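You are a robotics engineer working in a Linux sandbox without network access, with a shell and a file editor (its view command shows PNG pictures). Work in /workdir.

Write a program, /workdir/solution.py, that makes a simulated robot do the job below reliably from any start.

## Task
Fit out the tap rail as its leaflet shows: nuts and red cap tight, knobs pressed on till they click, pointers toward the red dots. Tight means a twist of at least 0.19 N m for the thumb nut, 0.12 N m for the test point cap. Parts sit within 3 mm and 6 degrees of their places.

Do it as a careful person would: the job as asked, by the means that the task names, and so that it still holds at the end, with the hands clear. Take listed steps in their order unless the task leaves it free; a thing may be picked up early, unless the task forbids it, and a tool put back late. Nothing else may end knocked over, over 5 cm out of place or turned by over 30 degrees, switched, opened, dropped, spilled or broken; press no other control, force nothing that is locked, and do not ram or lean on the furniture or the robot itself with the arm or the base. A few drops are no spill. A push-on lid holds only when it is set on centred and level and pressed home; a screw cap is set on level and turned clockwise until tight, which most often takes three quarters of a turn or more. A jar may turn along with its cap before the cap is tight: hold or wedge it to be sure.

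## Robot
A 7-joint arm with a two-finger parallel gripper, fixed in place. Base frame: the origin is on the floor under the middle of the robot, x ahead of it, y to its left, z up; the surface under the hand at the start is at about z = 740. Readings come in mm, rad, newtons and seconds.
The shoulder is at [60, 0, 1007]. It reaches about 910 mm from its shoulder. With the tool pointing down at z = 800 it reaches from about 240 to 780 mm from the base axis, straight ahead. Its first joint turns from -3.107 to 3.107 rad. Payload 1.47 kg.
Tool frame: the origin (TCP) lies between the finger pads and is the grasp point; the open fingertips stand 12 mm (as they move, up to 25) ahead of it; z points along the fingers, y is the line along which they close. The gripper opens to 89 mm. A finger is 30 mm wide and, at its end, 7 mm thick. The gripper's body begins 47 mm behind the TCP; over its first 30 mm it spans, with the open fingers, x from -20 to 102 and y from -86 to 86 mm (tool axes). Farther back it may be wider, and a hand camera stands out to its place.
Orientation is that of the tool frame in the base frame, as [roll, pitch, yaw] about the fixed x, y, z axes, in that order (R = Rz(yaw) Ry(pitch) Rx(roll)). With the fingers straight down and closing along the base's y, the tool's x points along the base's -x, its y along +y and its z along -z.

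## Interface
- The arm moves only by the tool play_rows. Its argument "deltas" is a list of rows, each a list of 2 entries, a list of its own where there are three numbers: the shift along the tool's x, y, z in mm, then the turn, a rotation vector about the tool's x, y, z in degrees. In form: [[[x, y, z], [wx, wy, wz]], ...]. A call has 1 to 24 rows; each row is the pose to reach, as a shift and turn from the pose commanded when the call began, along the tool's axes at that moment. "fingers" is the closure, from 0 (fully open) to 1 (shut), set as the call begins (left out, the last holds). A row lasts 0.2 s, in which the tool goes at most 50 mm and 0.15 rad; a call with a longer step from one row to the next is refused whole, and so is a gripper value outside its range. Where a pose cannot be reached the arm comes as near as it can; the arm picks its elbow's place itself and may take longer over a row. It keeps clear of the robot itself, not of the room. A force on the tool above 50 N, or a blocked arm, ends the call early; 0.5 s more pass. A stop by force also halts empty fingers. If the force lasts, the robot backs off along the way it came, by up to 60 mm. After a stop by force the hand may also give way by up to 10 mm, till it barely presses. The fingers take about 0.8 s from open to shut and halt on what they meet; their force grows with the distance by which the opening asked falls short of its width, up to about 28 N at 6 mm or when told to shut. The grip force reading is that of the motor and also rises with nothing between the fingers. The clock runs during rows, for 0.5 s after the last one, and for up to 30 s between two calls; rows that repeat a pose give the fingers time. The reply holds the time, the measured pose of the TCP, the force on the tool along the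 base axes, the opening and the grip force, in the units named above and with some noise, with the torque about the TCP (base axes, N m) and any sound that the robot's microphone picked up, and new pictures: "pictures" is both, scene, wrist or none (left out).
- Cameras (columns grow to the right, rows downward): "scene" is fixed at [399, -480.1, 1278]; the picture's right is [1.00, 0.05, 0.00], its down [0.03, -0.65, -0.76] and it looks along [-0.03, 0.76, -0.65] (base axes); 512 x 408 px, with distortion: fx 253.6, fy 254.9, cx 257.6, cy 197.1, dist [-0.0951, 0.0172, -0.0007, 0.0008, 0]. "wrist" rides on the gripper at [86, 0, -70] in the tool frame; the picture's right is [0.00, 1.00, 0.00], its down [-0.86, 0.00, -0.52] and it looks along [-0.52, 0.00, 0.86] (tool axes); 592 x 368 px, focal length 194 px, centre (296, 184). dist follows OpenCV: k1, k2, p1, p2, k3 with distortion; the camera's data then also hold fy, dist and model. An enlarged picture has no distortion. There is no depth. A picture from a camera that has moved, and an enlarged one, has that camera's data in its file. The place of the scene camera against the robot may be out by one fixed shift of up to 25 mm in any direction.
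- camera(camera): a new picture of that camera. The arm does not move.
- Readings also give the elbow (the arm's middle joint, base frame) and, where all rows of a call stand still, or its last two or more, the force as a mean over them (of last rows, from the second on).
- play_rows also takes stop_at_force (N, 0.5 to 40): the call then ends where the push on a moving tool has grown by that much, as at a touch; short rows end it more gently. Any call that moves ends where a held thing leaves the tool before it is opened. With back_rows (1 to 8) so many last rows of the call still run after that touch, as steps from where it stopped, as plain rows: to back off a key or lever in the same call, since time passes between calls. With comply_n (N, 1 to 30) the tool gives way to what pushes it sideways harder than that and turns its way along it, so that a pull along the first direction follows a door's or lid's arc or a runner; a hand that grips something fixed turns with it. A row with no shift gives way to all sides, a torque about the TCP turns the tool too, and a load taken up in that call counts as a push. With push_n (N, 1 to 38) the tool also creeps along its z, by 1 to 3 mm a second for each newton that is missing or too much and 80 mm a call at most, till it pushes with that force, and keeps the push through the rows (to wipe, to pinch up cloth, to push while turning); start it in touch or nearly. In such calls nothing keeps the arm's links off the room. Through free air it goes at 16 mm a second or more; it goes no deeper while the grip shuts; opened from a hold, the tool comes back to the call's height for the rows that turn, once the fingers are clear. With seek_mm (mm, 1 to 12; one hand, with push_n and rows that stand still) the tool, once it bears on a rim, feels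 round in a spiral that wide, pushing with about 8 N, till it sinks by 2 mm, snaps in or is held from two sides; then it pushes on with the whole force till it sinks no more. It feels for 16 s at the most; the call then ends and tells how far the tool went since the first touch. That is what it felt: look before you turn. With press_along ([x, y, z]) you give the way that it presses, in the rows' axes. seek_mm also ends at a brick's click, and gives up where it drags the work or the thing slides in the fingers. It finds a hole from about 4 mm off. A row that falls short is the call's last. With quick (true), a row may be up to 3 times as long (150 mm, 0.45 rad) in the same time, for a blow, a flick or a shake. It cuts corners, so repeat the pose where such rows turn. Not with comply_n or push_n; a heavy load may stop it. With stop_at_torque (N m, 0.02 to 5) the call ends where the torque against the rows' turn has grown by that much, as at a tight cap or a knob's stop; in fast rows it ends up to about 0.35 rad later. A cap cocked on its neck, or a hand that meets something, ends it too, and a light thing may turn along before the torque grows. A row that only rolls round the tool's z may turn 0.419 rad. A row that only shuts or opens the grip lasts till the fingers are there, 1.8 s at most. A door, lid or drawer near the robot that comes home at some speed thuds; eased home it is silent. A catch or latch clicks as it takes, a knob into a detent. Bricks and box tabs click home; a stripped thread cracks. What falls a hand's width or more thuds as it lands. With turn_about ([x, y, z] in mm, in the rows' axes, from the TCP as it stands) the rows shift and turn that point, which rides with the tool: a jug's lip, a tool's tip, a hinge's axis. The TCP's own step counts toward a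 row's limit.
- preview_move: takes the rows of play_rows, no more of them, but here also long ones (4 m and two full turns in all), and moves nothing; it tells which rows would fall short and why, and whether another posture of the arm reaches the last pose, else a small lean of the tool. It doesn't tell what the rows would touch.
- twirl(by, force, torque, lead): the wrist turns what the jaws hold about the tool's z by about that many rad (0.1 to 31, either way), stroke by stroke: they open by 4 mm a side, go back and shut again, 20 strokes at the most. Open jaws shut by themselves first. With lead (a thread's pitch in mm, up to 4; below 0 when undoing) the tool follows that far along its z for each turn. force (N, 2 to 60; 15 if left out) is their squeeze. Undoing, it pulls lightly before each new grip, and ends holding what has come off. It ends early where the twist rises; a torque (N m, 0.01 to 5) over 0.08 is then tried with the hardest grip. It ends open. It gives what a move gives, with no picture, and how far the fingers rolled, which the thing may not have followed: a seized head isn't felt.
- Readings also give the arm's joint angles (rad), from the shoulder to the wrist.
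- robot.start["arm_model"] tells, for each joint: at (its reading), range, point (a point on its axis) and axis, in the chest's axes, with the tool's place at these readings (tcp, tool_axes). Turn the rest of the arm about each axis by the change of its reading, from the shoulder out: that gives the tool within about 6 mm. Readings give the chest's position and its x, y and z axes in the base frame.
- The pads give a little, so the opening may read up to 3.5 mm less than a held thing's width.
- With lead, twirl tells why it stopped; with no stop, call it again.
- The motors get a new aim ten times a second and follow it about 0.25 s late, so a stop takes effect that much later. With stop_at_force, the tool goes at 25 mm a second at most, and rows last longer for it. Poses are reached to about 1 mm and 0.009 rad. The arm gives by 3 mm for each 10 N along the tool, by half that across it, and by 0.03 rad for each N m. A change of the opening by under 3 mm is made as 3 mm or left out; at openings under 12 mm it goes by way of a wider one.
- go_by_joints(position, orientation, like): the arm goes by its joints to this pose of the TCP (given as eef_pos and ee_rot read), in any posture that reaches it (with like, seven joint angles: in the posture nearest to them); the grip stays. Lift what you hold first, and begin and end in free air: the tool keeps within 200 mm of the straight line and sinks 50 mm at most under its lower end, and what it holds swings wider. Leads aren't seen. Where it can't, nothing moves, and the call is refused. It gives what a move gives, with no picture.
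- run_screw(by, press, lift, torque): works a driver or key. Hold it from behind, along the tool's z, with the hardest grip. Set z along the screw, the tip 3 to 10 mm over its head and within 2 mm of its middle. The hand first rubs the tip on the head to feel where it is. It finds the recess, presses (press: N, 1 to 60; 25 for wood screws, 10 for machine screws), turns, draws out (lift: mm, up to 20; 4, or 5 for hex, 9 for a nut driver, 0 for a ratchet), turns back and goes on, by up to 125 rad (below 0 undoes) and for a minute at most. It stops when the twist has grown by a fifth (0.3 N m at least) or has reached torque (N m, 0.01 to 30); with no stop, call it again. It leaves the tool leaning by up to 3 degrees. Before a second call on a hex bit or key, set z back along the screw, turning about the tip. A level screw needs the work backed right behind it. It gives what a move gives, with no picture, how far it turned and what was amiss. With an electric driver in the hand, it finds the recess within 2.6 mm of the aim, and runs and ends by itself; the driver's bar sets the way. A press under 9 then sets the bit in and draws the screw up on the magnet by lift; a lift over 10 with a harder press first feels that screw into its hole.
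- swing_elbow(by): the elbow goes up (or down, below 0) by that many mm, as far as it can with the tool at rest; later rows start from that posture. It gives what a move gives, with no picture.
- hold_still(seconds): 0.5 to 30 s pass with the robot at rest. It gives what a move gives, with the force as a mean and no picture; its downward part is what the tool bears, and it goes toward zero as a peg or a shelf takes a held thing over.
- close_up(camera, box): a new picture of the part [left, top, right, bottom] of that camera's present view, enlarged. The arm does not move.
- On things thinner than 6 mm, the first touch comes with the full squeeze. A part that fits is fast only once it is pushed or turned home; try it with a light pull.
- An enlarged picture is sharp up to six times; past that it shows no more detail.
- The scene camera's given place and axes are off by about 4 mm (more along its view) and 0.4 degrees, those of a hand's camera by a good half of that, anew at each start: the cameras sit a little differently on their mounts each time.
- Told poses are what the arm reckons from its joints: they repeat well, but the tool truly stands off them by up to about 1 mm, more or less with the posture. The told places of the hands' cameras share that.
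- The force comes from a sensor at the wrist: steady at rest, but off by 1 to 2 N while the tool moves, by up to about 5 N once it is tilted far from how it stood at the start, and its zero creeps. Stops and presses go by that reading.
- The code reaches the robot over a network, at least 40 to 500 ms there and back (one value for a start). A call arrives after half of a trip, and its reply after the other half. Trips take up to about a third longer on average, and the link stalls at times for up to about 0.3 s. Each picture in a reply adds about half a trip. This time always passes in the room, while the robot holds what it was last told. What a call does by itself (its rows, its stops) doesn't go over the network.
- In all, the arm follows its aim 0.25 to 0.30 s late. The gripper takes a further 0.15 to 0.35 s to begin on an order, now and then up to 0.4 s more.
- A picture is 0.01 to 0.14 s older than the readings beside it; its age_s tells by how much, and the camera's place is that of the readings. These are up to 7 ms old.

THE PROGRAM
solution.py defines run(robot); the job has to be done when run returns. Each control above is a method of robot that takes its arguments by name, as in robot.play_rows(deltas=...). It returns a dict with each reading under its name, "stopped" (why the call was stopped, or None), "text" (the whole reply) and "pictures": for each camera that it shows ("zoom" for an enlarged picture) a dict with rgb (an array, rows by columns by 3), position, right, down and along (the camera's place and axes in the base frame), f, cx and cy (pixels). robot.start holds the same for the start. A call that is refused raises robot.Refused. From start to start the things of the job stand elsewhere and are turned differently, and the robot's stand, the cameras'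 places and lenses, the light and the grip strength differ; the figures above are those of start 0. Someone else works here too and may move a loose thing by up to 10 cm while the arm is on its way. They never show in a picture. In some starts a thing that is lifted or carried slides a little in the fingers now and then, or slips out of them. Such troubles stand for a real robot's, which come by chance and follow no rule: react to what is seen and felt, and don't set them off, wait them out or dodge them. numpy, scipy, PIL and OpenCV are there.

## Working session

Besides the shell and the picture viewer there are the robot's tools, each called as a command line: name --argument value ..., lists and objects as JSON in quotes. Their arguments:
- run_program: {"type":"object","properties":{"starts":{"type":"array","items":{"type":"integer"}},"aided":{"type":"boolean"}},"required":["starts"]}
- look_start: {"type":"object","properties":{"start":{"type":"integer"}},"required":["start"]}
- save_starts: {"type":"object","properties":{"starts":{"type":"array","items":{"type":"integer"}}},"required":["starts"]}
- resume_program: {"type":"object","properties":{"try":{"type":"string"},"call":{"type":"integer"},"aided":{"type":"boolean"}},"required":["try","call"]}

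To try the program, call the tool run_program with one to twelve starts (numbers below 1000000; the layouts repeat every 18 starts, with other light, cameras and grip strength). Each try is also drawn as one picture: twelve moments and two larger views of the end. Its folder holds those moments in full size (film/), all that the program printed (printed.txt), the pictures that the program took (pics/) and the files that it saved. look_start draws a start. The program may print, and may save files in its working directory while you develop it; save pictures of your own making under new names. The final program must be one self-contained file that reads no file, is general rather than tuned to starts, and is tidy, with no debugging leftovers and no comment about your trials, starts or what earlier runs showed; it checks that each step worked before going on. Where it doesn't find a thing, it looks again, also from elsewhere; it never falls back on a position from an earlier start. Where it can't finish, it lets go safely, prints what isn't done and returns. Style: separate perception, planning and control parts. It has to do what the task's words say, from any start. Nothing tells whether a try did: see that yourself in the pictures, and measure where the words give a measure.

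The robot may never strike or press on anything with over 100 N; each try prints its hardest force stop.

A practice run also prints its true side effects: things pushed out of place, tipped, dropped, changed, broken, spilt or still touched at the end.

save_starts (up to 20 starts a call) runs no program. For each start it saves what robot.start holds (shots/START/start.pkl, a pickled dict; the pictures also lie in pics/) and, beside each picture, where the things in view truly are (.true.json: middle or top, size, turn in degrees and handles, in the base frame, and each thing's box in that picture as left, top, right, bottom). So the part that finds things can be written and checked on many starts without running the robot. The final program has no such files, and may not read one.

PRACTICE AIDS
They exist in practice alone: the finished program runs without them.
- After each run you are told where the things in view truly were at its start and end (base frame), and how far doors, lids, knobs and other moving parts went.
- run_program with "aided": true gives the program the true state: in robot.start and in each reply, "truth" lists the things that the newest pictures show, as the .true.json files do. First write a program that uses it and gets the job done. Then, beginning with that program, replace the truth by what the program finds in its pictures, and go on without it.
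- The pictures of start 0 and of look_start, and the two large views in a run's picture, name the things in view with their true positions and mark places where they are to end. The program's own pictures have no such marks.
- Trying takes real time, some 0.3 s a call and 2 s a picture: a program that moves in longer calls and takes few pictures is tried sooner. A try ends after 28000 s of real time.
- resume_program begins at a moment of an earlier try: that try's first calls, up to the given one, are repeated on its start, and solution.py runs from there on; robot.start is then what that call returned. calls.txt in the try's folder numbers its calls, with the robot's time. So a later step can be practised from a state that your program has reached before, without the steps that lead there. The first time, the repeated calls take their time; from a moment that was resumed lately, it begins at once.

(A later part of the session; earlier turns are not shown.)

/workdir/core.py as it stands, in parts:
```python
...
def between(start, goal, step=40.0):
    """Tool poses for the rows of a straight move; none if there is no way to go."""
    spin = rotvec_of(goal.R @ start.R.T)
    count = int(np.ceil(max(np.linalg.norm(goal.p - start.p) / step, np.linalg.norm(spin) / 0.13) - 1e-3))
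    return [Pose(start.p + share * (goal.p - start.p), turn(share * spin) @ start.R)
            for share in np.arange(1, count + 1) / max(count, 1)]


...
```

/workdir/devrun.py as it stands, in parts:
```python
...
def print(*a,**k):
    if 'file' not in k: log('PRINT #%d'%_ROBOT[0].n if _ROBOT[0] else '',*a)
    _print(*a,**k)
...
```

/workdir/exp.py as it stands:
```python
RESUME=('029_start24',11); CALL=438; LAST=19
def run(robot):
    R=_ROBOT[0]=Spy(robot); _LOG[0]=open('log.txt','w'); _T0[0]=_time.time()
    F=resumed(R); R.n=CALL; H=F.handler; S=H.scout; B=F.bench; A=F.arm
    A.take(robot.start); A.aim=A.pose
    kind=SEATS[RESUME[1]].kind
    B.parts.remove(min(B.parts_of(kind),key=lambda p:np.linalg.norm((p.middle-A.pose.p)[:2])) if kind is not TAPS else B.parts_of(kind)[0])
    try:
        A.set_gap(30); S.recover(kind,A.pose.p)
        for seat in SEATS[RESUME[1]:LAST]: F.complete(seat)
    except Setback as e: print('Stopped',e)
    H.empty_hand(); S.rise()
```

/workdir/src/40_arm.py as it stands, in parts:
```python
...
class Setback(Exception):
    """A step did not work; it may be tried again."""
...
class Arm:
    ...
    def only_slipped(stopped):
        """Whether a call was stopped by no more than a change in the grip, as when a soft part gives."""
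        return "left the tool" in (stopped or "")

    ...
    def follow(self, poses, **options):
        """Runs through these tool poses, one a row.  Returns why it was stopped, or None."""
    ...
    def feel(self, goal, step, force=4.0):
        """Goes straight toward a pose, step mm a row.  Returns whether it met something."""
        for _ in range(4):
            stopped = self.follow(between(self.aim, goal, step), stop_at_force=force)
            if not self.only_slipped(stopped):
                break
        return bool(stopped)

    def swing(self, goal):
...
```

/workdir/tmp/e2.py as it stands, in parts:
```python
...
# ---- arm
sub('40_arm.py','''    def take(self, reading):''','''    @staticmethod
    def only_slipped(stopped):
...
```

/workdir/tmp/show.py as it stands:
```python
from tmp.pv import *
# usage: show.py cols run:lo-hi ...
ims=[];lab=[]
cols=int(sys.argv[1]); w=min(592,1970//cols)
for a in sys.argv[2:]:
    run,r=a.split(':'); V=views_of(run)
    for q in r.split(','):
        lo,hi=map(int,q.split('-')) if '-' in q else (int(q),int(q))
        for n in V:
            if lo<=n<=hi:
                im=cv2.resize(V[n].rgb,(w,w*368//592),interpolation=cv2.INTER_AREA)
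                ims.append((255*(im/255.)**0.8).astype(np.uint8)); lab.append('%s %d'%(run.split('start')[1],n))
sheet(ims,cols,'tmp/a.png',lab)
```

```bash
cd /workdir && cut -c1-200 runs/036_start24/log.txt | head -75
```

```text
   examine #455 thumb nut [582.06 265.36] -> 0.6 [580.6  265.03 748.41] axis [ 0.  0. -1.]
SEAT 11 thumb nut at x = -112 on the rail call 455 t 749.4 real 36 j [ 0.73  0.56 -0.01  1.22 -0.27  1.47 -1.15]
   examine #467 thumb nut [ 565.43 -115.09] -> 0.71 [ 565.24 -114.81  748.26] axis [0. 0. 1.]
   next_move thumb nut direct tilt 0 -> 0 grip 26+14 lean 0 -> 0 clear 10.48 60.0
   look_at thumb nut [ 565.24 -114.81] -> 0.63 [-0.21 -0.21 -0.82] 0.0
   grasp gap 25.9 28.3 [ 0.02  0.   29.49] foot z -0.79
   sight_held 0.72 [-0.17  0.22  0.04] -0.0 | free 0.76 [-1.2   0.31  0.84] [-0.31 -1.17 -0.  ]
   sight_pin [ 0.25  0.03 -0.8 ]
   feel met at [0.01 0.22 2.08] [0.01 0.55 0.21] [-0.02  0.    0.  ]
   insert [-0.12 -0.58  6.47]
   twirl 17.45  854.8
   twirl 15.71  852.6
   twirl 1.45 the twist at the wrist rose to 852.1
   twist 0.26
   sight_seated 0.47 [ 0.03 -0.4   0.81] 0.0
SEAT 12 thumb nut at x = 122 on the rail call 509 t 1020.0 real 256 j [ 0.45  0.52 -0.29  1.62  0.17  1.02  1.82]
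   next_move thumb nut RELOCATE to [426.8  307.6  753.68] tilt 180 -> 88 grip 26+14 lean -32 -> 60 clear 21.27 34.98
   look_at thumb nut [580.6  265.03] -> 0.42 [ 1.27 -0.82 -0.  ] -0.0
   grasp gap 25.2 27.9 [ 1.41  0.   19.61] foot z 13.05
    STOP #522 play_rows stopped in row 5: the held thing left the tool; the commanded pose is now the measured one
    HEARD #522 thud
PRINT #522 thumb nut at x = 122 on the rail: the arm did not arrive: stopped in row 5: the held thing left the tool; the commanded pose is now the measured one
   holds_something False 0.0
   examine #540 thumb nut [405.79 219.91] -> 0.59 [406.37 208.83 747.42] axis [-0.  0. -1.]
   next_move thumb nut RELOCATE to [382.12 277.53 753.69] tilt 180 -> 88 grip 26+14 lean 60 -> -32 clear 13.41 60.0
   look_at thumb nut [406.37 208.83] -> 0.68 [-0.84  0.24 -0.  ] -0.0
   grasp gap 25.9 27.9 [-3.27  0.   19.1 ] foot z 14.36
   feel met at [0.31 0.04 1.58] [-0.04  0.08  0.74] [ 0.1  -0.01  0.02]
   examine #574 thumb nut [377.48 296.59] -> 0.51 [380.46 285.14 754.18] axis [ 0.22  0.97 -0.01]
   put_down #574
   next_move thumb nut RELOCATE to [488.66 121.18 742.86] tilt 90 -> 15 grip 26+14 lean -15 -> 60 clear 60.0 59.58
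   look_at thumb nut [378.9  278.31] -> 0.63 [-0.19  0.52 -0.  ] 0.0
   grasp gap 25.6 27.9 [-18.4    0.    24.44] foot z 11.78
   feel met at [-0.33 -0.27  3.5 ] [0.15 0.16 0.55] [-0.12  0.14 -0.22]
   examine #608 thumb nut [492.9  128.99] -> 0.68 [488.71 120.7  747.46] axis [-0.  0.  1.]
   put_down #608
   examine #620 thumb nut [488.41 121.56] -> 0.67 [488.71 120.6  747.92] axis [-0.  0.  1.]
   next_move thumb nut direct tilt 0 -> 0 grip 26+14 lean 0 -> 0 clear 20.27 60.0
   look_at thumb nut [488.71 120.6 ] -> 0.75 [-0.08  0.34 -0.92] -0.0
   grasp gap 25.9 27.7 [ 0.05  0.   30.09] foot z -1.4
   sight_held 0.75 [ 0.15  0.19 -0.04] 0.0 | free 0.79 [-0.58  0.07  0.43] [ 0.6  -1.21  0.  ]
   sight_pin [-0.39 -0.76 -0.27]
   feel met at [0.5  0.72 9.92] [0.39 0.75 0.87] [0.06 0.02 0.  ]
   insert [-0.77 -0.05  5.22]
   twirl 17.45  854.1
   twirl 15.71  851.6
   twirl 1.87 the twist at the wrist rose to 850.8
   twist 0.3
   sight_seated 0.59 [-0.03  0.14  0.45] -0.0
SEAT 13 bezel at x = -70 on the rail call 661 t 1473.1 real 693 j [ 0.08  0.51 -0.32  1.64  0.18  1.01  1.3 ]
   next_move bezel direct tilt 0 -> 0 grip 37+12 lean 0 -> 0 clear 60.0 60.0
   look_at bezel [422.92  -5.24] -> 0.64 [ 0.4  -0.75 -0.52] -0.0
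   grasp gap 36.0 28.2 [-0.94  0.   27.11] foot z -0.54
   sight_held 0.76 [ 0.05  0.22 -0.03] 0.0 | free 0.77 [-0.26  0.19  0.19] [ 0.32 -0.7   0.  ]
   sight_pin [-0.2  -0.14 -1.03]
   feel met at [ 0.62 -0.85  4.56] [-0.39 -0.1   0.51] [0.06 0.07 0.01]
   insert [0.86 0.72 0.56]
   sight_seated 0.73 [0.2  0.28 0.64] 0.0
SEAT 14 bezel at x = 0 on the rail call 687 t 1511.2 real 743 j [ 0.24  0.49 -0.12  1.66  0.07  0.99 -0.77]
   next_move bezel direct tilt 0 -> 0 grip 37+12 lean 0 -> 0 clear 60.0 60.0
   look_at bezel [470.84 218.54] -> 0.69 [ 0.16  0.24 -0.36] -0.0
   grasp gap 36.7 27.6 [-0.36  0.   27.48] foot z -0.91
   sight_held 0.72 [ 0.11  0.17 -0.02] 0.0 | free 0.72 [-0.09  0.17  0.13] [ 0.04 -0.48 -0.  ]
   sight_pin [-0.86 -0.08 -0.94]
   feel met at [0.48 0.22 4.49] [-0.1   0.07  0.77] [0.   0.02 0.01]
   insert [-0.21  0.48  0.49]
   sight_seated 0.55 [-0.16  0.13 -0.21] -0.0
SEAT 15 bezel at x = 70 on the rail call 712 t 1550.2 real 788 j [ 0.23  0.47 -0.24  1.69  0.12  0.98 -0.06]
   next_move bezel direct tilt 0 -> 0 grip 37+12 lean 0 -> 0 clear 60.0 60.0
   look_at bezel [362.51 107.24] -> 0.67 [ 0.24  0.51 -0.27] -0.0
   grasp gap 36.0 27.4 [-0.36  0.   27.67] foot z -1.11
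   sight_held 0.71 [0.13 0.17 0.  ] 0.0 | free 0.72 [-0.18  0.22  0.26] [-0.3  -0.54 -0.  ]
   sight_pin [ 0.02 -0.24 -0.12]
   feel met at [ 0.4  -0.09  3.46] [0.22 0.11 0.45] [0.02 0.01 0.01]
   insert [ 0.09  0.35 -0.54]
```

```bash
cd /workdir && sed -n 420,432p runs/029_start28/calls.txt; ./py tmp/show.py 3 029_start28:412-432; ./py - <<'E'
import cv2,numpy as np,glob
a=cv2.imread('tmp/a.png'); f=cv2.imread('runs/029_start28/film.png'); print(f.shape,a.shape)
h=f.shape[0]; b=f[int(h*0.55):]; b=cv2.resize(b,(a.shape[1],b.shape[0]*a.shape[1]//b.shape[1]))
cv2.imwrite('tmp/a.png',np.vstack([a,b]))
E
```

```text
420 745.4 s play_rows
421 747.4 s play_rows
422 749.7 s play_rows
423 750.6 s play_rows
424 750.7 s close_up
425 751.9 s play_rows
426 753.1 s play_rows
427 755.4 s play_rows
428 756.7 s play_rows
429 757.5 s play_rows
430 758.7 s play_rows
431 759.8 s play_rows
(1000, 1280, 3) (368, 1776, 3)
```

View /workdir/tmp/a.png

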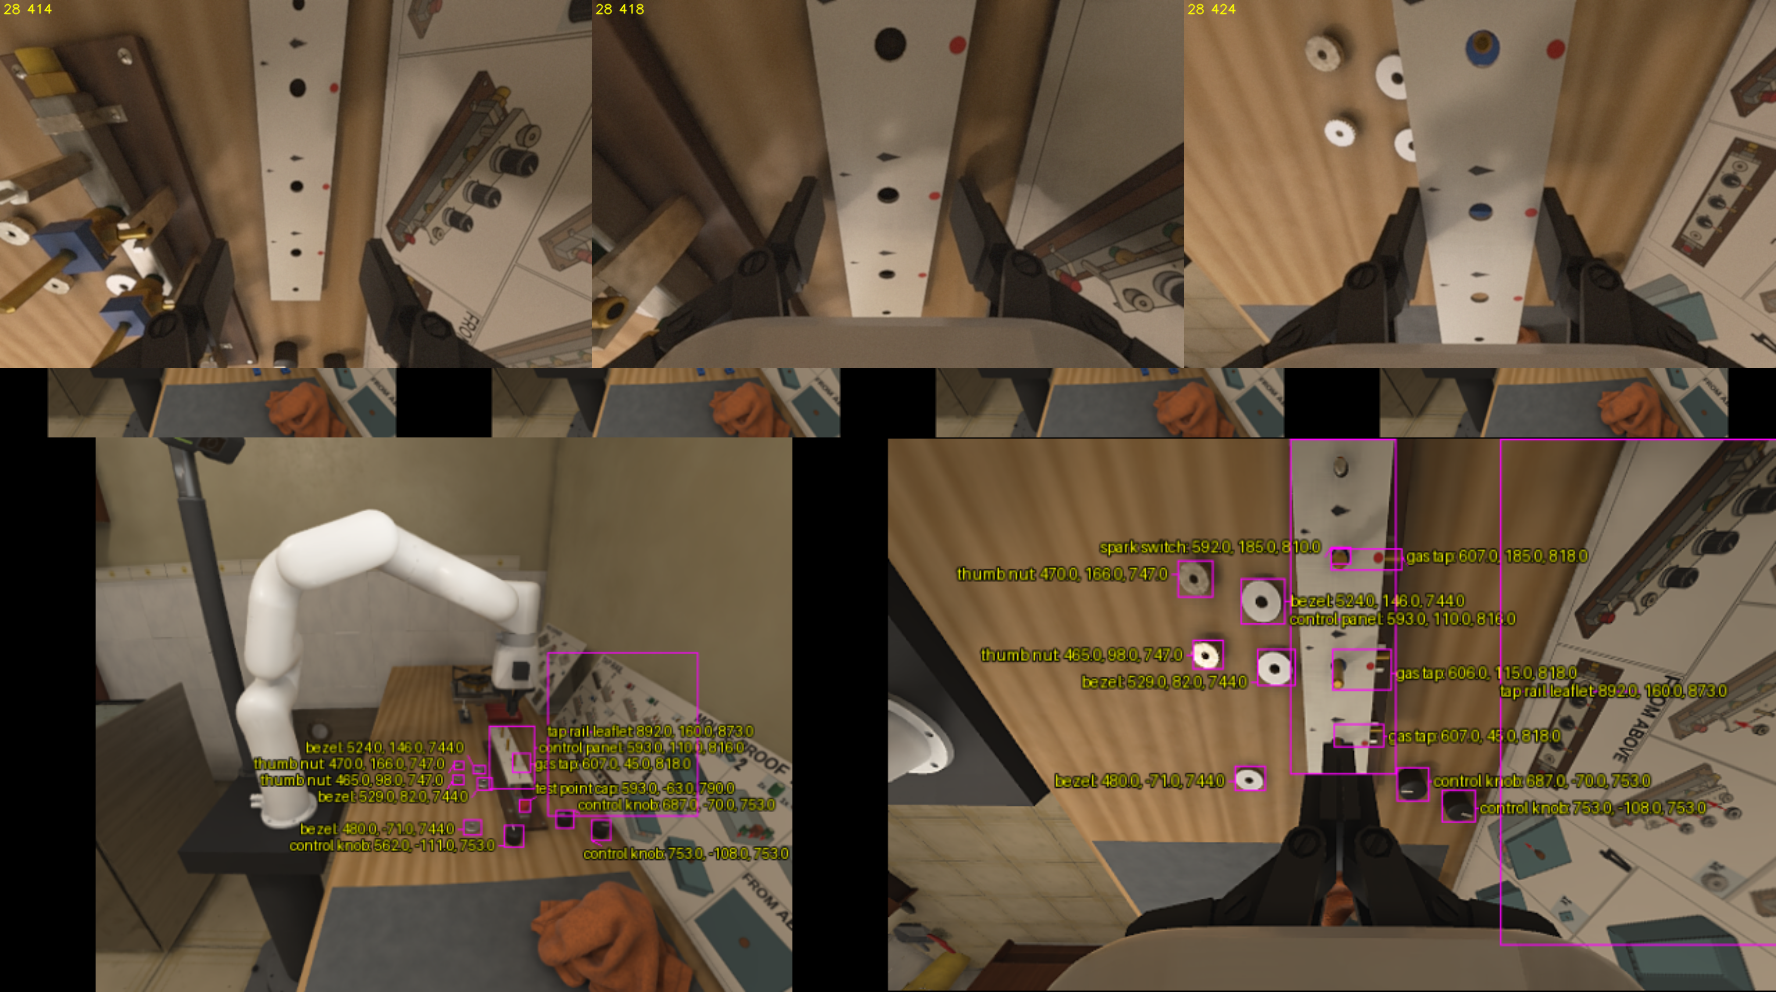

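```bash
cd /workdir && ./py - <<'E'
from tmp.ed import *
sub('40_arm.py','''        for _ in range(4):
            stopped = self.follow(between(self.aim, goal, step), stop_at_force=force)
            if not self.only_slipped(stopped):
                break
        return bool(stopped)
''','''        gap = self.gap
        for _ in range(4):
            stopped = self.follow(between(self.aim, goal, step), stop_at_force=force)
            if not self.only_slipped(stopped):
                break
            if self.gap < gap - 3:
                raise Setback("it has slipped out of the fingers")
        return bool(stopped)
''')
E
echo "" > exp.py; ./mkexp; rm -rf tmp/src_v3; cp -r src tmp/src_v3; du -sh runs; df -h /workdir | tail -1
```

```text
2.1G	runs
/dev/vda        252G  3.6G   78G   5% /
```

run_program --starts '[27,30,31,33,34,36,37,39,41,43,44,47]'

```text
start 27: the program ran to its end; ended at 1559 s after 746 calls; force stops 0; side effects: none; picture: runs/037_start27/film.png
truly, at the start (base frame, mm): tap seal middle [495.0, 97.0, 744.0], turned -111.0 degrees; gas tap middle [533.0, 300.0, 776.0], turned -96.0 degrees; spark switch middle [449.0, 48.0, 746.0], turned 156.0 degrees; bezel middle [513.0, -22.0, 744.0], turned -1.0 degrees; tap seal middle [408.0, 257.0, 744.0], turned -120.0 degrees; gas tap middle [619.0, 296.0, 776.0], turned -72.0 degrees; spark switch middle [708.0, -132.0, 746.0], turned -95.0 degrees; bezel middle [503.0, -78.0, 744.0], turned -90.0 degrees; tap seal middle [496.0, 29.0, 744.0], turned -27.0 degrees; gas tap middle [486.0, 202.0, 776.0], turned 171.0 degrees; spark switch middle [590.0, -180.0, 746.0], turned -69.0 degrees; bezel middle [488.0, -155.0, 744.0], turned 139.0 degrees; control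 panel middle [726.0, 93.0, 745.0], turned -91.0 degrees; control knob middle [558.0, -244.0, 753.0], turned 165.0 degrees; control knob middle [714.0, -80.0, 753.0], turned 173.0 degrees; control knob middle [725.0, -209.0, 753.0], turned 152.0 degrees
truly, at the end (base frame, mm): gas tap middle [608.0, 65.0, 818.0], turned -90.0 degrees; bezel middle [594.0, 65.0, 826.0], turned 159.0 degrees; gas tap middle [608.0, -5.0, 818.0], turned -90.0 degrees; bezel middle [594.0, -5.0, 826.0], turned -71.0 degrees; gas tap middle [607.0, 135.0, 818.0], turned -90.0 degrees; bezel middle [593.0, 136.0, 826.0], turned -147.0 degrees; control panel middle [593.0, 60.0, 816.0], turned -90.0 degrees; control knob middle [594.0, 65.0, 847.0], turned -91.0 degrees; control knob middle [594.0, -5.0, 847.0], turned -90.0 degrees; control knob middle [593.0, 135.0, 847.0], turned -86.0 degrees; thumb nut middle [593.0, 177.0, 829.0], turned -74.0 degrees; thumb nut middle [593.0, -57.0, 829.0], turned -173.0 degrees; test point cap middle [593.0, -113.0, 790.0], turned 60.0 degrees; tap rail leaflet middle [880.0, 161.0, 873.0], turned -93.0 degrees; tin leaflet middle [892.0, -310.0, 873.0], turned -90.0 degrees; orange t-shirt middle [651.0, -406.0, 773.0], its own corners (two of the hem, then the upper outer ends) [[570.0, -413.0, 741.0], [642.0, -400.0, 741.0], [696.0, -507.0, 741.0], [594.0, -330.0, 741.0]], the middle of its top edge [736.0, -428.0, 743.0], 21% lying open
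seal at x = 70 on the rail: the arm did not arrive: stopped in row 1: the held thing left the tool; the commanded pose is now the measured one
control panel at x = 0 on the rail: the control panel has moved in the fingers
The tap rail is fitted out.

start 30: the program ran to its end; ended at 1808 s after 782 calls; force stops 0; side effects: none; picture: runs/037_start30/film.png
truly, at the start (base frame, mm): tap seal middle [176.0, -446.0, 744.0], turned -65.0 degrees; gas tap middle [175.0, -346.0, 776.0], turned 40.0 degrees; spark switch middle [-29.0, -407.0, 746.0], turned 57.0 degrees; bezel middle [-180.0, -664.0, 744.0], turned 113.0 degrees; tap seal middle [215.0, -421.0, 744.0], turned -158.0 degrees; gas tap middle [131.0, -483.0, 776.0], turned -173.0 degrees; spark switch middle [-194.0, -443.0, 746.0], turned -104.0 degrees; bezel middle [98.0, -391.0, 744.0], turned 1.0 degrees; tap seal middle [146.0, -612.0, 744.0], turned -118.0 degrees; gas tap middle [249.0, -575.0, 776.0], turned 119.0 degrees; spark switch middle [-75.0, -470.0, 746.0], turned 164.0 degrees; bezel middle [16.0, -321.0, 744.0], turned -139.0 degrees; control panel middle [39.0, -678.0, 745.0], turned -178.0 degrees; control knob middle [-295.0, -439.0, 753.0], turned -32.0 degrees; control knob middle [-296.0, -618.0, 753.0], turned -70.0 degrees; control knob middle [-256.0, -514.0, 753.0], turned 161.0 degrees
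truly, at the end (base frame, mm): gas tap middle [85.0, -558.0, 818.0], turned 180.0 degrees; bezel middle [85.0, -544.0, 826.0], turned -176.0 degrees; gas tap middle [15.0, -557.0, 818.0], turned 179.0 degrees; bezel middle [-55.0, -544.0, 826.0], turned -9.0 degrees; gas tap middle [-55.0, -557.0, 818.0], turned 179.0 degrees; bezel middle [15.0, -544.0, 826.0], turned -129.0 degrees; control panel middle [10.0, -543.0, 816.0], turned -180.0 degrees; control knob middle [15.0, -543.0, 847.0], turned -178.0 degrees; control knob middle [-55.0, -543.0, 847.0], turned -179.0 degrees; control knob middle [85.0, -544.0, 847.0], turned -177.0 degrees; thumb nut middle [127.0, -543.0, 829.0], turned 179.0 degrees; thumb nut middle [-107.0, -543.0, 829.0], turned 160.0 degrees; test point cap middle [-163.0, -543.0, 790.0], turned 151.0 degrees; tap rail leaflet middle [87.0, -839.0, 873.0], turned -179.0 degrees; tin leaflet middle [-360.0, -842.0, 873.0], turned 180.0 degrees; orange t-shirt middle [-456.0, -601.0, 773.0], its own corners (two of the hem, then the upper outer ends) [[-463.0, -520.0, 741.0], [-451.0, -592.0, 741.0], [-557.0, -646.0, 741.0], [-381.0, -544.0, 741.0]], the middle of its top edge [-479.0, -686.0, 743.0], 21% lying open
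red cap at x = 178 on the rail: the red cap is not between the fingers
knob at x = -70 on the rail: it does not point to its dot
The tap rail is fitted out.

start 31: the program ran to its end; ended at 1978 s after 960 calls; force stops 3, the hardest at 221 N; side effects: none; picture: runs/037_start31/film.png
truly, at the start (base frame, mm): tap seal middle [653.0, 293.0, 744.0], turned 1.0 degrees; gas tap middle [506.0, 353.0, 776.0], turned -53.0 degrees; spark switch middle [752.0, -36.0, 746.0], turned -146.0 degrees; bezel middle [369.0, 304.0, 744.0], turned -17.0 degrees; tap seal middle [637.0, 331.0, 744.0], turned 44.0 degrees; gas tap middle [416.0, 392.0, 776.0], turned -152.0 degrees; spark switch middle [734.0, -200.0, 746.0], turned -77.0 degrees; bezel middle [469.0, 11.0, 744.0], turned 29.0 degrees; tap seal middle [420.0, 276.0, 744.0], turned -130.0 degrees; gas tap middle [354.0, 221.0, 776.0], turned 77.0 degrees; spark switch middle [679.0, -116.0, 746.0], turned 21.0 degrees; bezel middle [491.0, -188.0, 744.0], turned -113.0 degrees; control panel middle [729.0, 156.0, 745.0], turned -96.0 degrees; control knob middle [468.0, -76.0, 753.0], turned -37.0 degrees; control knob middle [601.0, -175.0, 753.0], turned 16.0 degrees; control knob middle [687.0, -52.0, 753.0], turned -113.0 degrees
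truly, at the end (base frame, mm): gas tap middle [607.0, 45.0, 818.0], turned -90.0 degrees; bezel middle [594.0, 115.0, 826.0], turned -47.0 degrees; gas tap middle [607.0, 115.0, 818.0], turned -90.0 degrees; bezel middle [594.0, 45.0, 826.0], turned 19.0 degrees; gas tap middle [607.0, 185.0, 818.0], turned -90.0 degrees; bezel middle [594.0, 185.0, 826.0], turned -143.0 degrees; control panel middle [593.0, 110.0, 816.0], turned -90.0 degrees; control knob middle [593.0, 185.0, 847.0], turned -90.0 degrees; control knob middle [593.0, 115.0, 847.0], turned -90.0 degrees; control knob middle [594.0, 45.0, 847.0], turned -90.0 degrees; thumb nut middle [593.0, 227.0, 829.0], turned -27.0 degrees; thumb nut middle [593.0, -7.0, 829.0], turned 22.0 degrees; test point cap middle [593.0, -63.0, 790.0], turned -1.0 degrees; tap rail leaflet middle [892.0, 160.0, 873.0], turned -90.0 degrees; tin leaflet middle [892.0, -260.0, 873.0], turned -90.0 degrees; orange t-shirt middle [651.0, -356.0, 773.0], its own corners (two of the hem, then the upper outer ends) [[570.0, -363.0, 741.0], [642.0, -350.0, 741.0], [696.0, -457.0, 741.0], [594.0, -280.0, 741.0]], the middle of its top edge [736.0, -378.0, 743.0], 21% lying open
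seal at x = -70 on the rail: the seal has moved in the fingers
seal at x = -70 on the rail: the seal is not between the fingers
seal at x = 0 on the rail: the arm did not arrive: stopped in row 2: the force on the tool passed its limit at 52 N (the readings are from after the stop); the commanded pose is now the measured one
seal at x = 0 on the rail: the arm did not arrive: stopped in row 3: the force on the tool passed its limit at 66 N (the readings are from after the stop); the commanded pose is now the measured one
seal at x = 0 on the rail: the arm did not arrive: stopped in row 3: the force on the tool passed its limit at 221 N (the readings are from after the stop); the commanded pose is now the measured one
spark switch at x = 0 on the rail: the arm did not arrive: stopped in row 9: the held thing left the tool; the commanded pose is now the measured one
spark switch at x = 0 on the rail: a move was refused: row 1 steps farther than a row can; nothing moved
knob at x = -70 on the rail: it does not point to its dot
The tap rail is fitted out.

start 33: the program ran to its end; ended at 2010 s after 773 calls; force stops 0; side effects: none; picture: runs/037_start33/film.png
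truly, at the start (base frame, mm): tap seal middle [491.0, 282.0, 744.0], turned 79.0 degrees; gas tap middle [514.0, 176.0, 776.0], turned 86.0 degrees; spark switch middle [721.0, 4.0, 746.0], turned -14.0 degrees; bezel middle [459.0, 61.0, 744.0], turned -94.0 degrees; tap seal middle [399.0, 302.0, 744.0], turned 23.0 degrees; gas tap middle [676.0, 391.0, 776.0], turned -46.0 degrees; spark switch middle [756.0, -74.0, 746.0], turned -100.0 degrees; bezel middle [526.0, 53.0, 744.0], turned 131.0 degrees; tap seal middle [519.0, 128.0, 744.0], turned 39.0 degrees; gas tap middle [487.0, 377.0, 776.0], turned -48.0 degrees; spark switch middle [506.0, -141.0, 746.0], turned -90.0 degrees; bezel middle [475.0, -27.0, 744.0], turned 55.0 degrees; control panel middle [705.0, 190.0, 745.0], turned -93.0 degrees; control knob middle [615.0, -143.0, 753.0], turned -11.0 degrees; control knob middle [666.0, -59.0, 753.0], turned -159.0 degrees; control knob middle [730.0, -138.0, 753.0], turned 126.0 degrees
truly, at the end (base frame, mm): gas tap middle [608.0, 165.0, 818.0], turned -90.0 degrees; bezel middle [594.0, 235.0, 826.0], turned -54.0 degrees; gas tap middle [607.0, 95.0, 818.0], turned -91.0 degrees; bezel middle [594.0, 165.0, 826.0], turned -19.0 degrees; gas tap middle [607.0, 235.0, 818.0], turned -90.0 degrees; bezel middle [594.0, 95.0, 826.0], turned 55.0 degrees; control panel middle [594.0, 160.0, 816.0], turned -90.0 degrees; control knob middle [593.0, 95.0, 847.0], turned -91.0 degrees; control knob middle [594.0, 165.0, 847.0], turned -90.0 degrees; control knob middle [594.0, 235.0, 847.0], turned -90.0 degrees; thumb nut middle [593.0, 277.0, 829.0], turned 172.0 degrees; thumb nut middle [593.0, 43.0, 829.0], turned 147.0 degrees; test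 point cap middle [593.0, -13.0, 790.0], turned 157.0 degrees; tap rail leaflet middle [888.0, 223.0, 873.0], turned -93.0 degrees; tin leaflet middle [896.0, -210.0, 873.0], turned -91.0 degrees; orange t-shirt middle [651.0, -306.0, 773.0], its own corners (two of the hem, then the upper outer ends) [[570.0, -313.0, 741.0], [642.0, -301.0, 741.0], [696.0, -407.0, 741.0], [594.0, -231.0, 741.0]], the middle of its top edge [736.0, -329.0, 743.0], 21% lying open
spark switch at x = 70 on the rail: the fingers met something over the spark switch
spark switch at x = 70 on the rail: the fingers met something over the spark switch
spark switch at x = 70 on the rail: the fingers met something over the spark switch
The tap rail is fitted out.

start 34: the program ran to its end; ended at 1469 s after 694 calls; force stops 0; side effects: none; picture: runs/037_start34/film.png
truly, at the start (base frame, mm): tap seal middle [339.0, -416.0, 744.0], turned 38.0 degrees; gas tap middle [191.0, -295.0, 776.0], turned 31.0 degrees; spark switch middle [-22.0, -678.0, 746.0], turned -166.0 degrees; bezel middle [91.0, -461.0, 744.0], turned -168.0 degrees; tap seal middle [311.0, -606.0, 744.0], turned -77.0 degrees; gas tap middle [312.0, -550.0, 776.0], turned -23.0 degrees; spark switch middle [50.0, -404.0, 746.0], turned -179.0 degrees; bezel middle [-26.0, -448.0, 744.0], turned 131.0 degrees; tap seal middle [148.0, -469.0, 744.0], turned -127.0 degrees; gas tap middle [229.0, -417.0, 776.0], turned 106.0 degrees; spark switch middle [-143.0, -443.0, 746.0], turned -146.0 degrees; bezel middle [-173.0, -509.0, 744.0], turned -86.0 degrees; control panel middle [168.0, -682.0, 745.0], turned -174.0 degrees; control knob middle [-87.0, -698.0, 753.0], turned -84.0 degrees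; control knob middle [-175.0, -576.0, 753.0], turned 25.0 degrees; control knob middle [-170.0, -657.0, 753.0], turned -52.0 degrees
truly, at the end (base frame, mm): gas tap middle [115.0, -558.0, 818.0], turned -179.0 degrees; bezel middle [185.0, -544.0, 826.0], turned 92.0 degrees; gas tap middle [45.0, -557.0, 818.0], turned 180.0 degrees; bezel middle [115.0, -544.0, 826.0], turned 167.0 degrees; gas tap middle [185.0, -558.0, 818.0], turned -180.0 degrees; bezel middle [46.0, -544.0, 826.0], turned -26.0 degrees; control panel middle [110.0, -543.0, 816.0], turned 180.0 degrees; control knob middle [45.0, -543.0, 847.0], turned -179.0 degrees; control knob middle [115.0, -544.0, 847.0], turned 180.0 degrees; control knob middle [185.0, -544.0, 847.0], turned -180.0 degrees; thumb nut middle [-7.0, -543.0, 829.0], turned 131.0 degrees; thumb nut middle [227.0, -543.0, 829.0], turned -13.0 degrees; test point cap middle [-63.0, -543.0, 790.0], turned -5.0 degrees; tap rail leaflet middle [199.0, -842.0, 873.0], turned -178.0 degrees; tin leaflet middle [-260.0, -842.0, 873.0], turned 180.0 degrees; orange t-shirt middle [-356.0, -601.0, 773.0], its own corners (two of the hem, then the upper outer ends) [[-363.0, -520.0, 741.0], [-351.0, -592.0, 741.0], [-457.0, -646.0, 741.0], [-281.0, -544.0, 741.0]], the middle of its top edge [-379.0, -686.0, 743.0], 21% lying open
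The tap rail is fitted out.

start 36: the program ran to its end; ended at 1728 s after 796 calls; force stops 0; side effects: none; picture: runs/037_start36/film.png
truly, at the start (base frame, mm): tap seal middle [527.0, 81.0, 744.0], turned 171.0 degrees; gas tap middle [403.0, 159.0, 776.0], turned 63.0 degrees; spark switch middle [693.0, -118.0, 746.0], turned -149.0 degrees; bezel middle [475.0, -59.0, 744.0], turned -173.0 degrees; tap seal middle [475.0, 177.0, 744.0], turned -173.0 degrees; gas tap middle [558.0, 279.0, 776.0], turned -160.0 degrees; spark switch middle [755.0, -148.0, 746.0], turned -118.0 degrees; bezel middle [507.0, 2.0, 744.0], turned -18.0 degrees; tap seal middle [412.0, 267.0, 744.0], turned 102.0 degrees; gas tap middle [702.0, 265.0, 776.0], turned -140.0 degrees; spark switch middle [407.0, 61.0, 746.0], turned -143.0 degrees; bezel middle [515.0, -194.0, 744.0], turned -81.0 degrees; control panel middle [713.0, 55.0, 745.0], turned -88.0 degrees; control knob middle [507.0, -288.0, 753.0], turned 78.0 degrees; control knob middle [704.0, -270.0, 753.0], turned -100.0 degrees; control knob middle [656.0, -210.0, 753.0], turned -20.0 degrees
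truly, at the end (base frame, mm): gas tap middle [607.0, 85.0, 818.0], turned -89.0 degrees; bezel middle [593.0, 85.0, 826.0], turned -144.0 degrees; gas tap middle [607.0, 15.0, 818.0], turned -90.0 degrees; bezel middle [593.0, -55.0, 826.0], turned -167.0 degrees; gas tap middle [607.0, -55.0, 818.0], turned -91.0 degrees; bezel middle [594.0, 15.0, 826.0], turned -61.0 degrees; control panel middle [594.0, 11.0, 816.0], turned -90.0 degrees; control knob middle [593.0, 15.0, 847.0], turned -90.0 degrees; control knob middle [593.0, 85.0, 847.0], turned -88.0 degrees; control knob middle [593.0, -55.0, 847.0], turned -90.0 degrees; thumb nut middle [593.0, -107.0, 829.0], turned -20.0 degrees; test point cap middle [593.0, -163.0, 790.0], turned -175.0 degrees; tap rail leaflet middle [892.0, 60.0, 873.0], turned -90.0 degrees; tin leaflet middle [892.0, -360.0, 873.0], turned -90.0 degrees; orange t-shirt middle [651.0, -456.0, 773.0], its own corners (two of the hem, then the upper outer ends) [[570.0, -463.0, 741.0], [642.0, -450.0, 741.0], [696.0, -557.0, 741.0], [594.0, -380.0, 741.0]], the middle of its top edge [736.0, -478.0, 743.0], 21% lying open
seal at x = -70 on the rail: the seal is not between the fingers
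spark switch at x = -70 on the rail: the arm did not arrive: stopped in row 9: the held thing left the tool; the commanded pose is now the measured one
spark switch at x = 70 on the rail: the spark switch has moved in the fingers
The tap rail is fitted out.

start 37: the program ran to its end; ended at 1928 s after 905 calls; force stops 0; side effects: none; picture: runs/037_start37/film.png
truly, at the start (base frame, mm): tap seal middle [413.0, 285.0, 744.0], turned -92.0 degrees; gas tap middle [483.0, 227.0, 776.0], turned -131.0 degrees; spark switch middle [738.0, -76.0, 746.0], turned 146.0 degrees; bezel middle [499.0, -33.0, 744.0], turned -5.0 degrees; tap seal middle [465.0, 111.0, 744.0], turned -131.0 degrees; gas tap middle [749.0, 308.0, 776.0], turned 142.0 degrees; spark switch middle [496.0, 59.0, 746.0], turned 133.0 degrees; bezel middle [496.0, -235.0, 744.0], turned 122.0 degrees; tap seal middle [522.0, 163.0, 744.0], turned 145.0 degrees; gas tap middle [562.0, 243.0, 776.0], turned -150.0 degrees; spark switch middle [683.0, -128.0, 746.0], turned 40.0 degrees; bezel middle [510.0, -145.0, 744.0], turned -92.0 degrees; control panel middle [725.0, 116.0, 745.0], turned -98.0 degrees; control knob middle [565.0, -236.0, 753.0], turned 90.0 degrees; control knob middle [633.0, -192.0, 753.0], turned -166.0 degrees; control knob middle [696.0, -248.0, 753.0], turned 41.0 degrees
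truly, at the end (base frame, mm): gas tap middle [607.0, 135.0, 818.0], turned -90.0 degrees; bezel middle [593.0, 65.0, 826.0], turned 146.0 degrees; gas tap middle [607.0, -5.0, 818.0], turned -89.0 degrees; bezel middle [594.0, -5.0, 826.0], turned 32.0 degrees; gas tap middle [607.0, 65.0, 818.0], turned -90.0 degrees; bezel middle [594.0, 135.0, 826.0], turned -22.0 degrees; control panel middle [593.0, 60.0, 816.0], turned -90.0 degrees; control knob middle [593.0, 135.0, 847.0], turned -88.0 degrees; control knob middle [593.0, 65.0, 847.0], turned -93.0 degrees; control knob middle [594.0, -5.0, 847.0], turned -89.0 degrees; thumb nut middle [593.0, 177.0, 829.0], turned -102.0 degrees; thumb nut middle [593.0, -57.0, 829.0], turned -35.0 degrees; test point cap middle [593.0, -113.0, 790.0], turned 88.0 degrees; tap rail leaflet middle [892.0, 110.0, 873.0], turned -90.0 degrees; tin leaflet middle [892.0, -310.0, 873.0], turned -90.0 degrees; orange t-shirt middle [651.0, -406.0, 773.0], its own corners (two of the hem, then the upper outer ends) [[570.0, -413.0, 741.0], [642.0, -400.0, 741.0], [696.0, -507.0, 741.0], [594.0, -330.0, 741.0]], the middle of its top edge [736.0, -428.0, 743.0], 21% lying open
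seal at x = 0 on the rail: the seal has moved in the fingers
thumb nut at x = 122 on the rail: the arm did not arrive: stopped in row 14: the held thing left the tool; the commanded pose is now the measured one
thumb nut at x = 122 on the rail: a pose is out of reach
knob at x = 0 on the rail: it does not point to its dot
The tap rail is fitted out.

start 39: the program ran to its end; ended at 1306 s after 509 calls; force stops 0; side effects: none; picture: runs/037_start39/film.png
truly, at the start (base frame, mm): tap seal middle [541.0, 147.0, 744.0], turned -170.0 degrees; gas tap middle [308.0, 187.0, 776.0], turned 110.0 degrees; spark switch middle [476.0, 82.0, 746.0], turned -179.0 degrees; bezel middle [386.0, 103.0, 744.0], turned 167.0 degrees; tap seal middle [521.0, 358.0, 744.0], turned 154.0 degrees; gas tap middle [533.0, 237.0, 776.0], turned 110.0 degrees; spark switch middle [614.0, -149.0, 746.0], turned 8.0 degrees; bezel middle [497.0, -58.0, 744.0], turned -111.0 degrees; tap seal middle [370.0, 228.0, 744.0], turned 55.0 degrees; gas tap middle [661.0, 376.0, 776.0], turned 47.0 degrees; spark switch middle [718.0, -61.0, 746.0], turned 58.0 degrees; bezel middle [446.0, 152.0, 744.0], turned 6.0 degrees; control panel middle [705.0, 147.0, 745.0], turned -86.0 degrees; control knob middle [673.0, -170.0, 753.0], turned 178.0 degrees; control knob middle [481.0, -147.0, 753.0], turned -33.0 degrees; control knob middle [748.0, -177.0, 753.0], turned 134.0 degrees
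truly, at the end (base frame, mm): gas tap middle [607.0, 185.0, 818.0], turned -90.0 degrees; spark switch middle [476.0, 82.0, 746.0], turned -179.0 degrees; bezel middle [386.0, 103.0, 744.0], turned 167.0 degrees; gas tap middle [606.0, 115.0, 818.0], turned -90.0 degrees; spark switch middle [614.0, -149.0, 746.0], turned 8.0 degrees; bezel middle [497.0, -58.0, 744.0], turned -111.0 degrees; gas tap middle [561.0, 294.0, 770.0], turned 21.0 degrees; spark switch middle [718.0, -61.0, 746.0], turned 58.0 degrees; bezel middle [446.0, 152.0, 744.0], turned 6.0 degrees; control panel middle [705.0, 147.0, 745.0], turned -86.0 degrees; control knob middle [673.0, -170.0, 753.0], turned 178.0 degrees; control knob middle [481.0, -147.0, 753.0], turned -33.0 degrees; control knob middle [748.0, -177.0, 753.0], turned 134.0 degrees; thumb nut middle [538.0, -153.0, 747.0], turned -173.0 degrees; thumb nut middle [418.0, 324.0, 747.0], turned 157.0 degrees; test point cap middle [593.0, -63.0, 790.0], turned 168.0 degrees
seal at x = 0 on the rail: the arm did not arrive: stopped in row 2: the held thing left the tool; the commanded pose is now the measured one
tap at x = 70 on the rail: the arm did not arrive: stopped in row 6: the held thing left the tool; the commanded pose is now the measured one
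tap at x = 70 on the rail: no tap can be gripped
tap at x = 70 on the rail: no tap can be gripped
tap at x = 70 on the rail: no tap can be gripped
tap at x = 70 on the rail: no tap can be gripped
tap at x = 70 on the rail: no tap can be gripped
tap at x = 70 on the rail: no tap can be gripped
tap at x = 70 on the rail: no tap can be gripped
Stopped: the tap at x = 70 on the rail could not be fitted.
Not done: tap at x = 70 on the rail; spark switch at x = -70 on the rail; spark switch at x = 0 on the rail; spark switch at x = 70 on the rail; control panel at x = 0 on the rail; thumb nut at x = -112 on the rail; thumb nut at x = 122 on the rail; bezel at x = -70 on the rail; bezel at x = 0 on the rail; bezel at x = 70 on the rail; knob at x = -70 on the rail; knob at x = 0 on the rail; knob at x = 70 on the rail

start 41: the program ran to its end; ended at 1779 s after 809 calls; force stops 0; side effects: none; picture: runs/037_start41/film.png
truly, at the start (base frame, mm): tap seal middle [59.0, -481.0, 744.0], turned 90.0 degrees; gas tap middle [323.0, -501.0, 776.0], turned 120.0 degrees; spark switch middle [23.0, -695.0, 746.0], turned 89.0 degrees; bezel middle [148.0, -351.0, 744.0], turned -12.0 degrees; tap seal middle [172.0, -409.0, 744.0], turned 169.0 degrees; gas tap middle [409.0, -524.0, 776.0], turned -50.0 degrees; spark switch middle [9.0, -632.0, 746.0], turned 104.0 degrees; bezel middle [268.0, -416.0, 744.0], turned 127.0 degrees; tap seal middle [420.0, -654.0, 744.0], turned 64.0 degrees; gas tap middle [358.0, -439.0, 776.0], turned -83.0 degrees; spark switch middle [-132.0, -469.0, 746.0], turned 51.0 degrees; bezel middle [-102.0, -605.0, 744.0], turned -71.0 degrees; control panel middle [189.0, -682.0, 745.0], turned 180.0 degrees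; control knob middle [-51.0, -460.0, 753.0], turned -102.0 degrees; control knob middle [-42.0, -707.0, 753.0], turned 113.0 degrees; control knob middle [108.0, -414.0, 753.0], turned -23.0 degrees
truly, at the end (base frame, mm): gas tap middle [235.0, -558.0, 818.0], turned 179.0 degrees; bezel middle [235.0, -544.0, 826.0], turned 34.0 degrees; gas tap middle [95.0, -557.0, 818.0], turned -179.0 degrees; bezel middle [95.0, -544.0, 826.0], turned 93.0 degrees; gas tap middle [165.0, -558.0, 818.0], turned -180.0 degrees; bezel middle [165.0, -544.0, 826.0], turned -43.0 degrees; control panel middle [160.0, -544.0, 816.0], turned 180.0 degrees; control knob middle [235.0, -544.0, 847.0], turned -179.0 degrees; control knob middle [95.0, -543.0, 847.0], turned -177.0 degrees; control knob middle [165.0, -544.0, 847.0], turned -180.0 degrees; thumb nut middle [43.0, -543.0, 829.0], turned 134.0 degrees; thumb nut middle [277.0, -543.0, 829.0], turned -114.0 degrees; test point cap middle [-13.0, -543.0, 790.0], turned -103.0 degrees; tap rail leaflet middle [289.0, -845.0, 873.0], turned -180.0 degrees; tin leaflet middle [-210.0, -842.0, 873.0], turned 180.0 degrees; orange t-shirt middle [-306.0, -601.0, 773.0], its own corners (two of the hem, then the upper outer ends) [[-313.0, -520.0, 741.0], [-301.0, -592.0, 741.0], [-407.0, -646.0, 741.0], [-231.0, -544.0, 741.0]], the middle of its top edge [-329.0, -686.0, 743.0], 21% lying open
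bezel at x = 0 on the rail: the fingers met something over the bezel
knob at x = 70 on the rail: it does not point to its dot
The tap rail is fitted out.

start 43: the program ran to its end; ended at 5771 s after 2535 calls; force stops 2, the hardest at 221 N; side effects: none; picture: runs/037_start43/film.png
truly, at the start (base frame, mm): tap seal middle [527.0, 218.0, 744.0], turned -36.0 degrees; gas tap middle [437.0, 68.0, 776.0], turned -128.0 degrees; spark switch middle [725.0, -121.0, 746.0], turned -91.0 degrees; bezel middle [627.0, -283.0, 744.0], turned -90.0 degrees; tap seal middle [465.0, 149.0, 744.0], turned 62.0 degrees; gas tap middle [452.0, 288.0, 776.0], turned 19.0 degrees; spark switch middle [759.0, -186.0, 746.0], turned 89.0 degrees; bezel middle [630.0, -210.0, 744.0], turned 162.0 degrees; tap seal middle [680.0, -108.0, 744.0], turned -20.0 degrees; gas tap middle [695.0, 280.0, 776.0], turned 115.0 degrees; spark switch middle [561.0, -280.0, 746.0], turned -64.0 degrees; bezel middle [500.0, -147.0, 744.0], turned -6.0 degrees; control panel middle [718.0, 55.0, 745.0], turned -88.0 degrees; control knob middle [528.0, -46.0, 753.0], turned -40.0 degrees; control knob middle [696.0, -190.0, 753.0], turned -58.0 degrees; control knob middle [743.0, -257.0, 753.0], turned -135.0 degrees
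truly, at the end (base frame, mm): gas tap middle [607.0, 15.0, 818.0], turned -89.0 degrees; bezel middle [594.0, 85.0, 826.0], turned 60.0 degrees; bezel middle [593.0, -55.0, 826.0], turned -118.0 degrees; gas tap middle [607.0, -55.0, 818.0], turned -91.0 degrees; bezel middle [593.0, 15.0, 826.0], turned 14.0 degrees; control panel middle [593.0, 10.0, 816.0], turned -90.0 degrees; control knob middle [594.0, 85.0, 847.0], turned -91.0 degrees; control knob middle [712.0, -197.0, 753.0], turned -27.0 degrees; control knob middle [743.0, -257.0, 753.0], turned -135.0 degrees; thumb nut middle [593.0, -107.0, 829.0], turned 142.0 degrees; thumb nut middle [593.0, 127.0, 829.0], turned -171.0 degrees; test point cap middle [593.0, -163.0, 790.0], turned -11.0 degrees; tin leaflet middle [892.0, -360.0, 873.0], turned -90.0 degrees; orange t-shirt middle [651.0, -456.0, 773.0], its own corners (two of the hem, then the upper outer ends) [[570.0, -463.0, 741.0], [642.0, -450.0, 741.0], [696.0, -557.0, 741.0], [594.0, -380.0, 741.0]], the middle of its top edge [736.0, -478.0, 743.0], 21% lying open; tap rail leaflet middle [893.0, 129.0, 873.0], turned -91.0 degrees
seal at x = 0 on the rail: the arm did not arrive: stopped in row 3: the force on the tool passed its limit at 56 N (the readings are from after the stop); the commanded pose is now the measured one
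seal at x = 0 on the rail: the arm did not arrive: stopped in row 3: the force on the tool passed its limit at 221 N (the readings are from after the stop); the commanded pose is now the measured one
spark switch at x = 70 on the rail: the arm did not arrive: stopped in row 6: the held thing left the tool; the commanded pose is now the measured one
knob at x = 0 on the rail: the arm did not arrive: stopped in row 5: the held thing left the tool; the commanded pose is now the measured one
knob at x = 0 on the rail: no knob could be picked up
knob at x = 0 on the rail: no knob could be picked up
knob at x = 0 on the rail: no knob could be picked up
knob at x = 0 on the rail: no knob could be picked up
knob at x = 0 on the rail: no knob could be picked up
knob at x = 0 on the rail: no knob could be picked up
knob at x = 0 on the rail: no knob could be picked up
Stopped: the knob at x = 0 on the rail could not be fitted.
Not done: knob at x = 0 on the rail; knob at x = 70 on the rail

start 44: the program ran to its end; ended at 455 s after 243 calls; force stops 0; side effects: none; picture: runs/037_start44/film.png
truly, at the start (base frame, mm): tap seal middle [410.0, 372.0, 744.0], turned -142.0 degrees; gas tap middle [510.0, -9.0, 776.0], turned 153.0 degrees; spark switch middle [707.0, -63.0, 746.0], turned -176.0 degrees; bezel middle [510.0, 201.0, 744.0], turned -49.0 degrees; tap seal middle [404.0, 37.0, 744.0], turned -97.0 degrees; gas tap middle [613.0, 322.0, 776.0], turned -66.0 degrees; spark switch middle [751.0, -127.0, 746.0], turned 54.0 degrees; bezel middle [514.0, -76.0, 744.0], turned -86.0 degrees; tap seal middle [441.0, 309.0, 744.0], turned -81.0 degrees; gas tap middle [391.0, 209.0, 776.0], turned -77.0 degrees; spark switch middle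 [467.0, -222.0, 746.0], turned 95.0 degrees; bezel middle [509.0, -151.0, 744.0], turned -86.0 degrees; control panel middle [713.0, 115.0, 745.0], turned -88.0 degrees; control knob middle [560.0, -211.0, 753.0], turned -93.0 degrees; control knob middle [649.0, -233.0, 753.0], turned -126.0 degrees; control knob middle [758.0, -230.0, 753.0], turned 73.0 degrees
truly, at the end (base frame, mm): tap seal middle [593.0, 135.0, 778.0], turned -152.0 degrees; gas tap middle [510.0, -9.0, 776.0], turned 153.0 degrees; spark switch middle [707.0, -63.0, 746.0], turned -176.0 degrees; bezel middle [510.0, 201.0, 744.0], turned -49.0 degrees; tap seal middle [348.0, -10.0, 744.0], turned -101.0 degrees; gas tap middle [613.0, 322.0, 776.0], turned -66.0 degrees; spark switch middle [751.0, -127.0, 746.0], turned 54.0 degrees; bezel middle [514.0, -76.0, 744.0], turned -86.0 degrees; tap seal middle [593.0, 65.0, 778.0], turned -67.0 degrees; gas tap middle [391.0, 209.0, 776.0], turned -77.0 degrees; spark switch middle [467.0, -222.0, 746.0], turned 95.0 degrees; bezel middle [509.0, -151.0, 744.0], turned -86.0 degrees; control panel middle [713.0, 115.0, 745.0], turned -88.0 degrees; control knob middle [560.0, -211.0, 753.0], turned -93.0 degrees; control knob middle [649.0, -233.0, 753.0], turned -126.0 degrees; control knob middle [758.0, -230.0, 753.0], turned 73.0 degrees
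seal at x = 0 on the rail: the seal is not between the fingers
seal at x = 0 on the rail: the arm did not arrive: stopped in row 2: the held thing left the tool; the commanded pose is now the measured one
seal at x = 70 on the rail: a pose is out of reach
seal at x = 70 on the rail: a pose is out of reach
seal at x = 70 on the rail: a pose is out of reach
seal at x = 70 on the rail: a pose is out of reach
seal at x = 70 on the rail: a pose is out of reach
seal at x = 70 on the rail: a pose is out of reach
seal at x = 70 on the rail: a pose is out of reach
seal at x = 70 on the rail: a pose is out of reach
Stopped: the seal at x = 70 on the rail could not be fitted.
Not done: seal at x = 70 on the rail; tap at x = -70 on the rail; tap at x = 0 on the rail; tap at x = 70 on the rail; spark switch at x = -70 on the rail; spark switch at x = 0 on the rail; spark switch at x = 70 on the rail; control panel at x = 0 on the rail; thumb nut at x = -112 on the rail; thumb nut at x = 122 on the rail; bezel at x = -70 on the rail; bezel at x = 0 on the rail; bezel at x = 70 on the rail; knob at x = -70 on the rail; knob at x = 0 on the rail; knob at x = 70 on the rail

start 47: the program ran to its end; ended at 1618 s after 776 calls; force stops 0; side effects: none; picture: runs/037_start47/film.png
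truly, at the start (base frame, mm): gas tap middle [672.0, 388.0, 776.0], turned 126.0 degrees; spark switch middle [697.0, 216.0, 746.0], turned -147.0 degrees; bezel middle [516.0, 85.0, 744.0], turned 91.0 degrees; tap seal middle [692.0, 285.0, 744.0], turned 91.0 degrees; gas tap middle [399.0, 381.0, 776.0], turned -11.0 degrees; spark switch middle [741.0, -132.0, 746.0], turned -85.0 degrees; bezel middle [516.0, 2.0, 744.0], turned -84.0 degrees; tap seal middle [605.0, 375.0, 744.0], turned -176.0 degrees; gas tap middle [490.0, 363.0, 776.0], turned 174.0 degrees; spark switch middle [583.0, -102.0, 746.0], turned 169.0 degrees; bezel middle [506.0, -118.0, 744.0], turned 146.0 degrees; control panel middle [370.0, 200.0, 745.0], turned 118.0 degrees; control knob middle [681.0, 34.0, 753.0], turned -96.0 degrees; control knob middle [649.0, -85.0, 753.0], turned 49.0 degrees; control knob middle [728.0, -37.0, 753.0], turned -101.0 degrees; thumb nut middle [604.0, 434.0, 747.0], turned -80.0 degrees
truly, at the end (base frame, mm): gas tap middle [607.0, 95.0, 818.0], turned -89.0 degrees; bezel middle [593.0, 95.0, 826.0], turned -69.0 degrees; gas tap middle [607.0, 236.0, 818.0], turned -90.0 degrees; bezel middle [594.0, 166.0, 826.0], turned -63.0 degrees; gas tap middle [607.0, 166.0, 818.0], turned -89.0 degrees; bezel middle [594.0, 236.0, 826.0], turned 147.0 degrees; control panel middle [594.0, 160.0, 816.0], turned -90.0 degrees; control knob middle [593.0, 166.0, 847.0], turned -91.0 degrees; control knob middle [593.0, 235.0, 847.0], turned -90.0 degrees; control knob middle [593.0, 95.0, 847.0], turned -90.0 degrees; thumb nut middle [593.0, 277.0, 829.0], turned -21.0 degrees; thumb nut middle [593.0, 43.0, 829.0], turned 110.0 degrees;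 test point cap middle [593.0, -13.0, 790.0], turned 176.0 degrees; tap rail leaflet middle [891.0, 213.0, 873.0], turned -91.0 degrees; tin leaflet middle [892.0, -210.0, 873.0], turned -90.0 degrees; orange t-shirt middle [651.0, -306.0, 773.0], its own corners (two of the hem, then the upper outer ends) [[570.0, -313.0, 741.0], [642.0, -300.0, 741.0], [696.0, -407.0, 741.0], [594.0, -230.0, 741.0]], the middle of its top edge [736.0, -328.0, 743.0], 21% lying open
The tap rail is fitted out.
```

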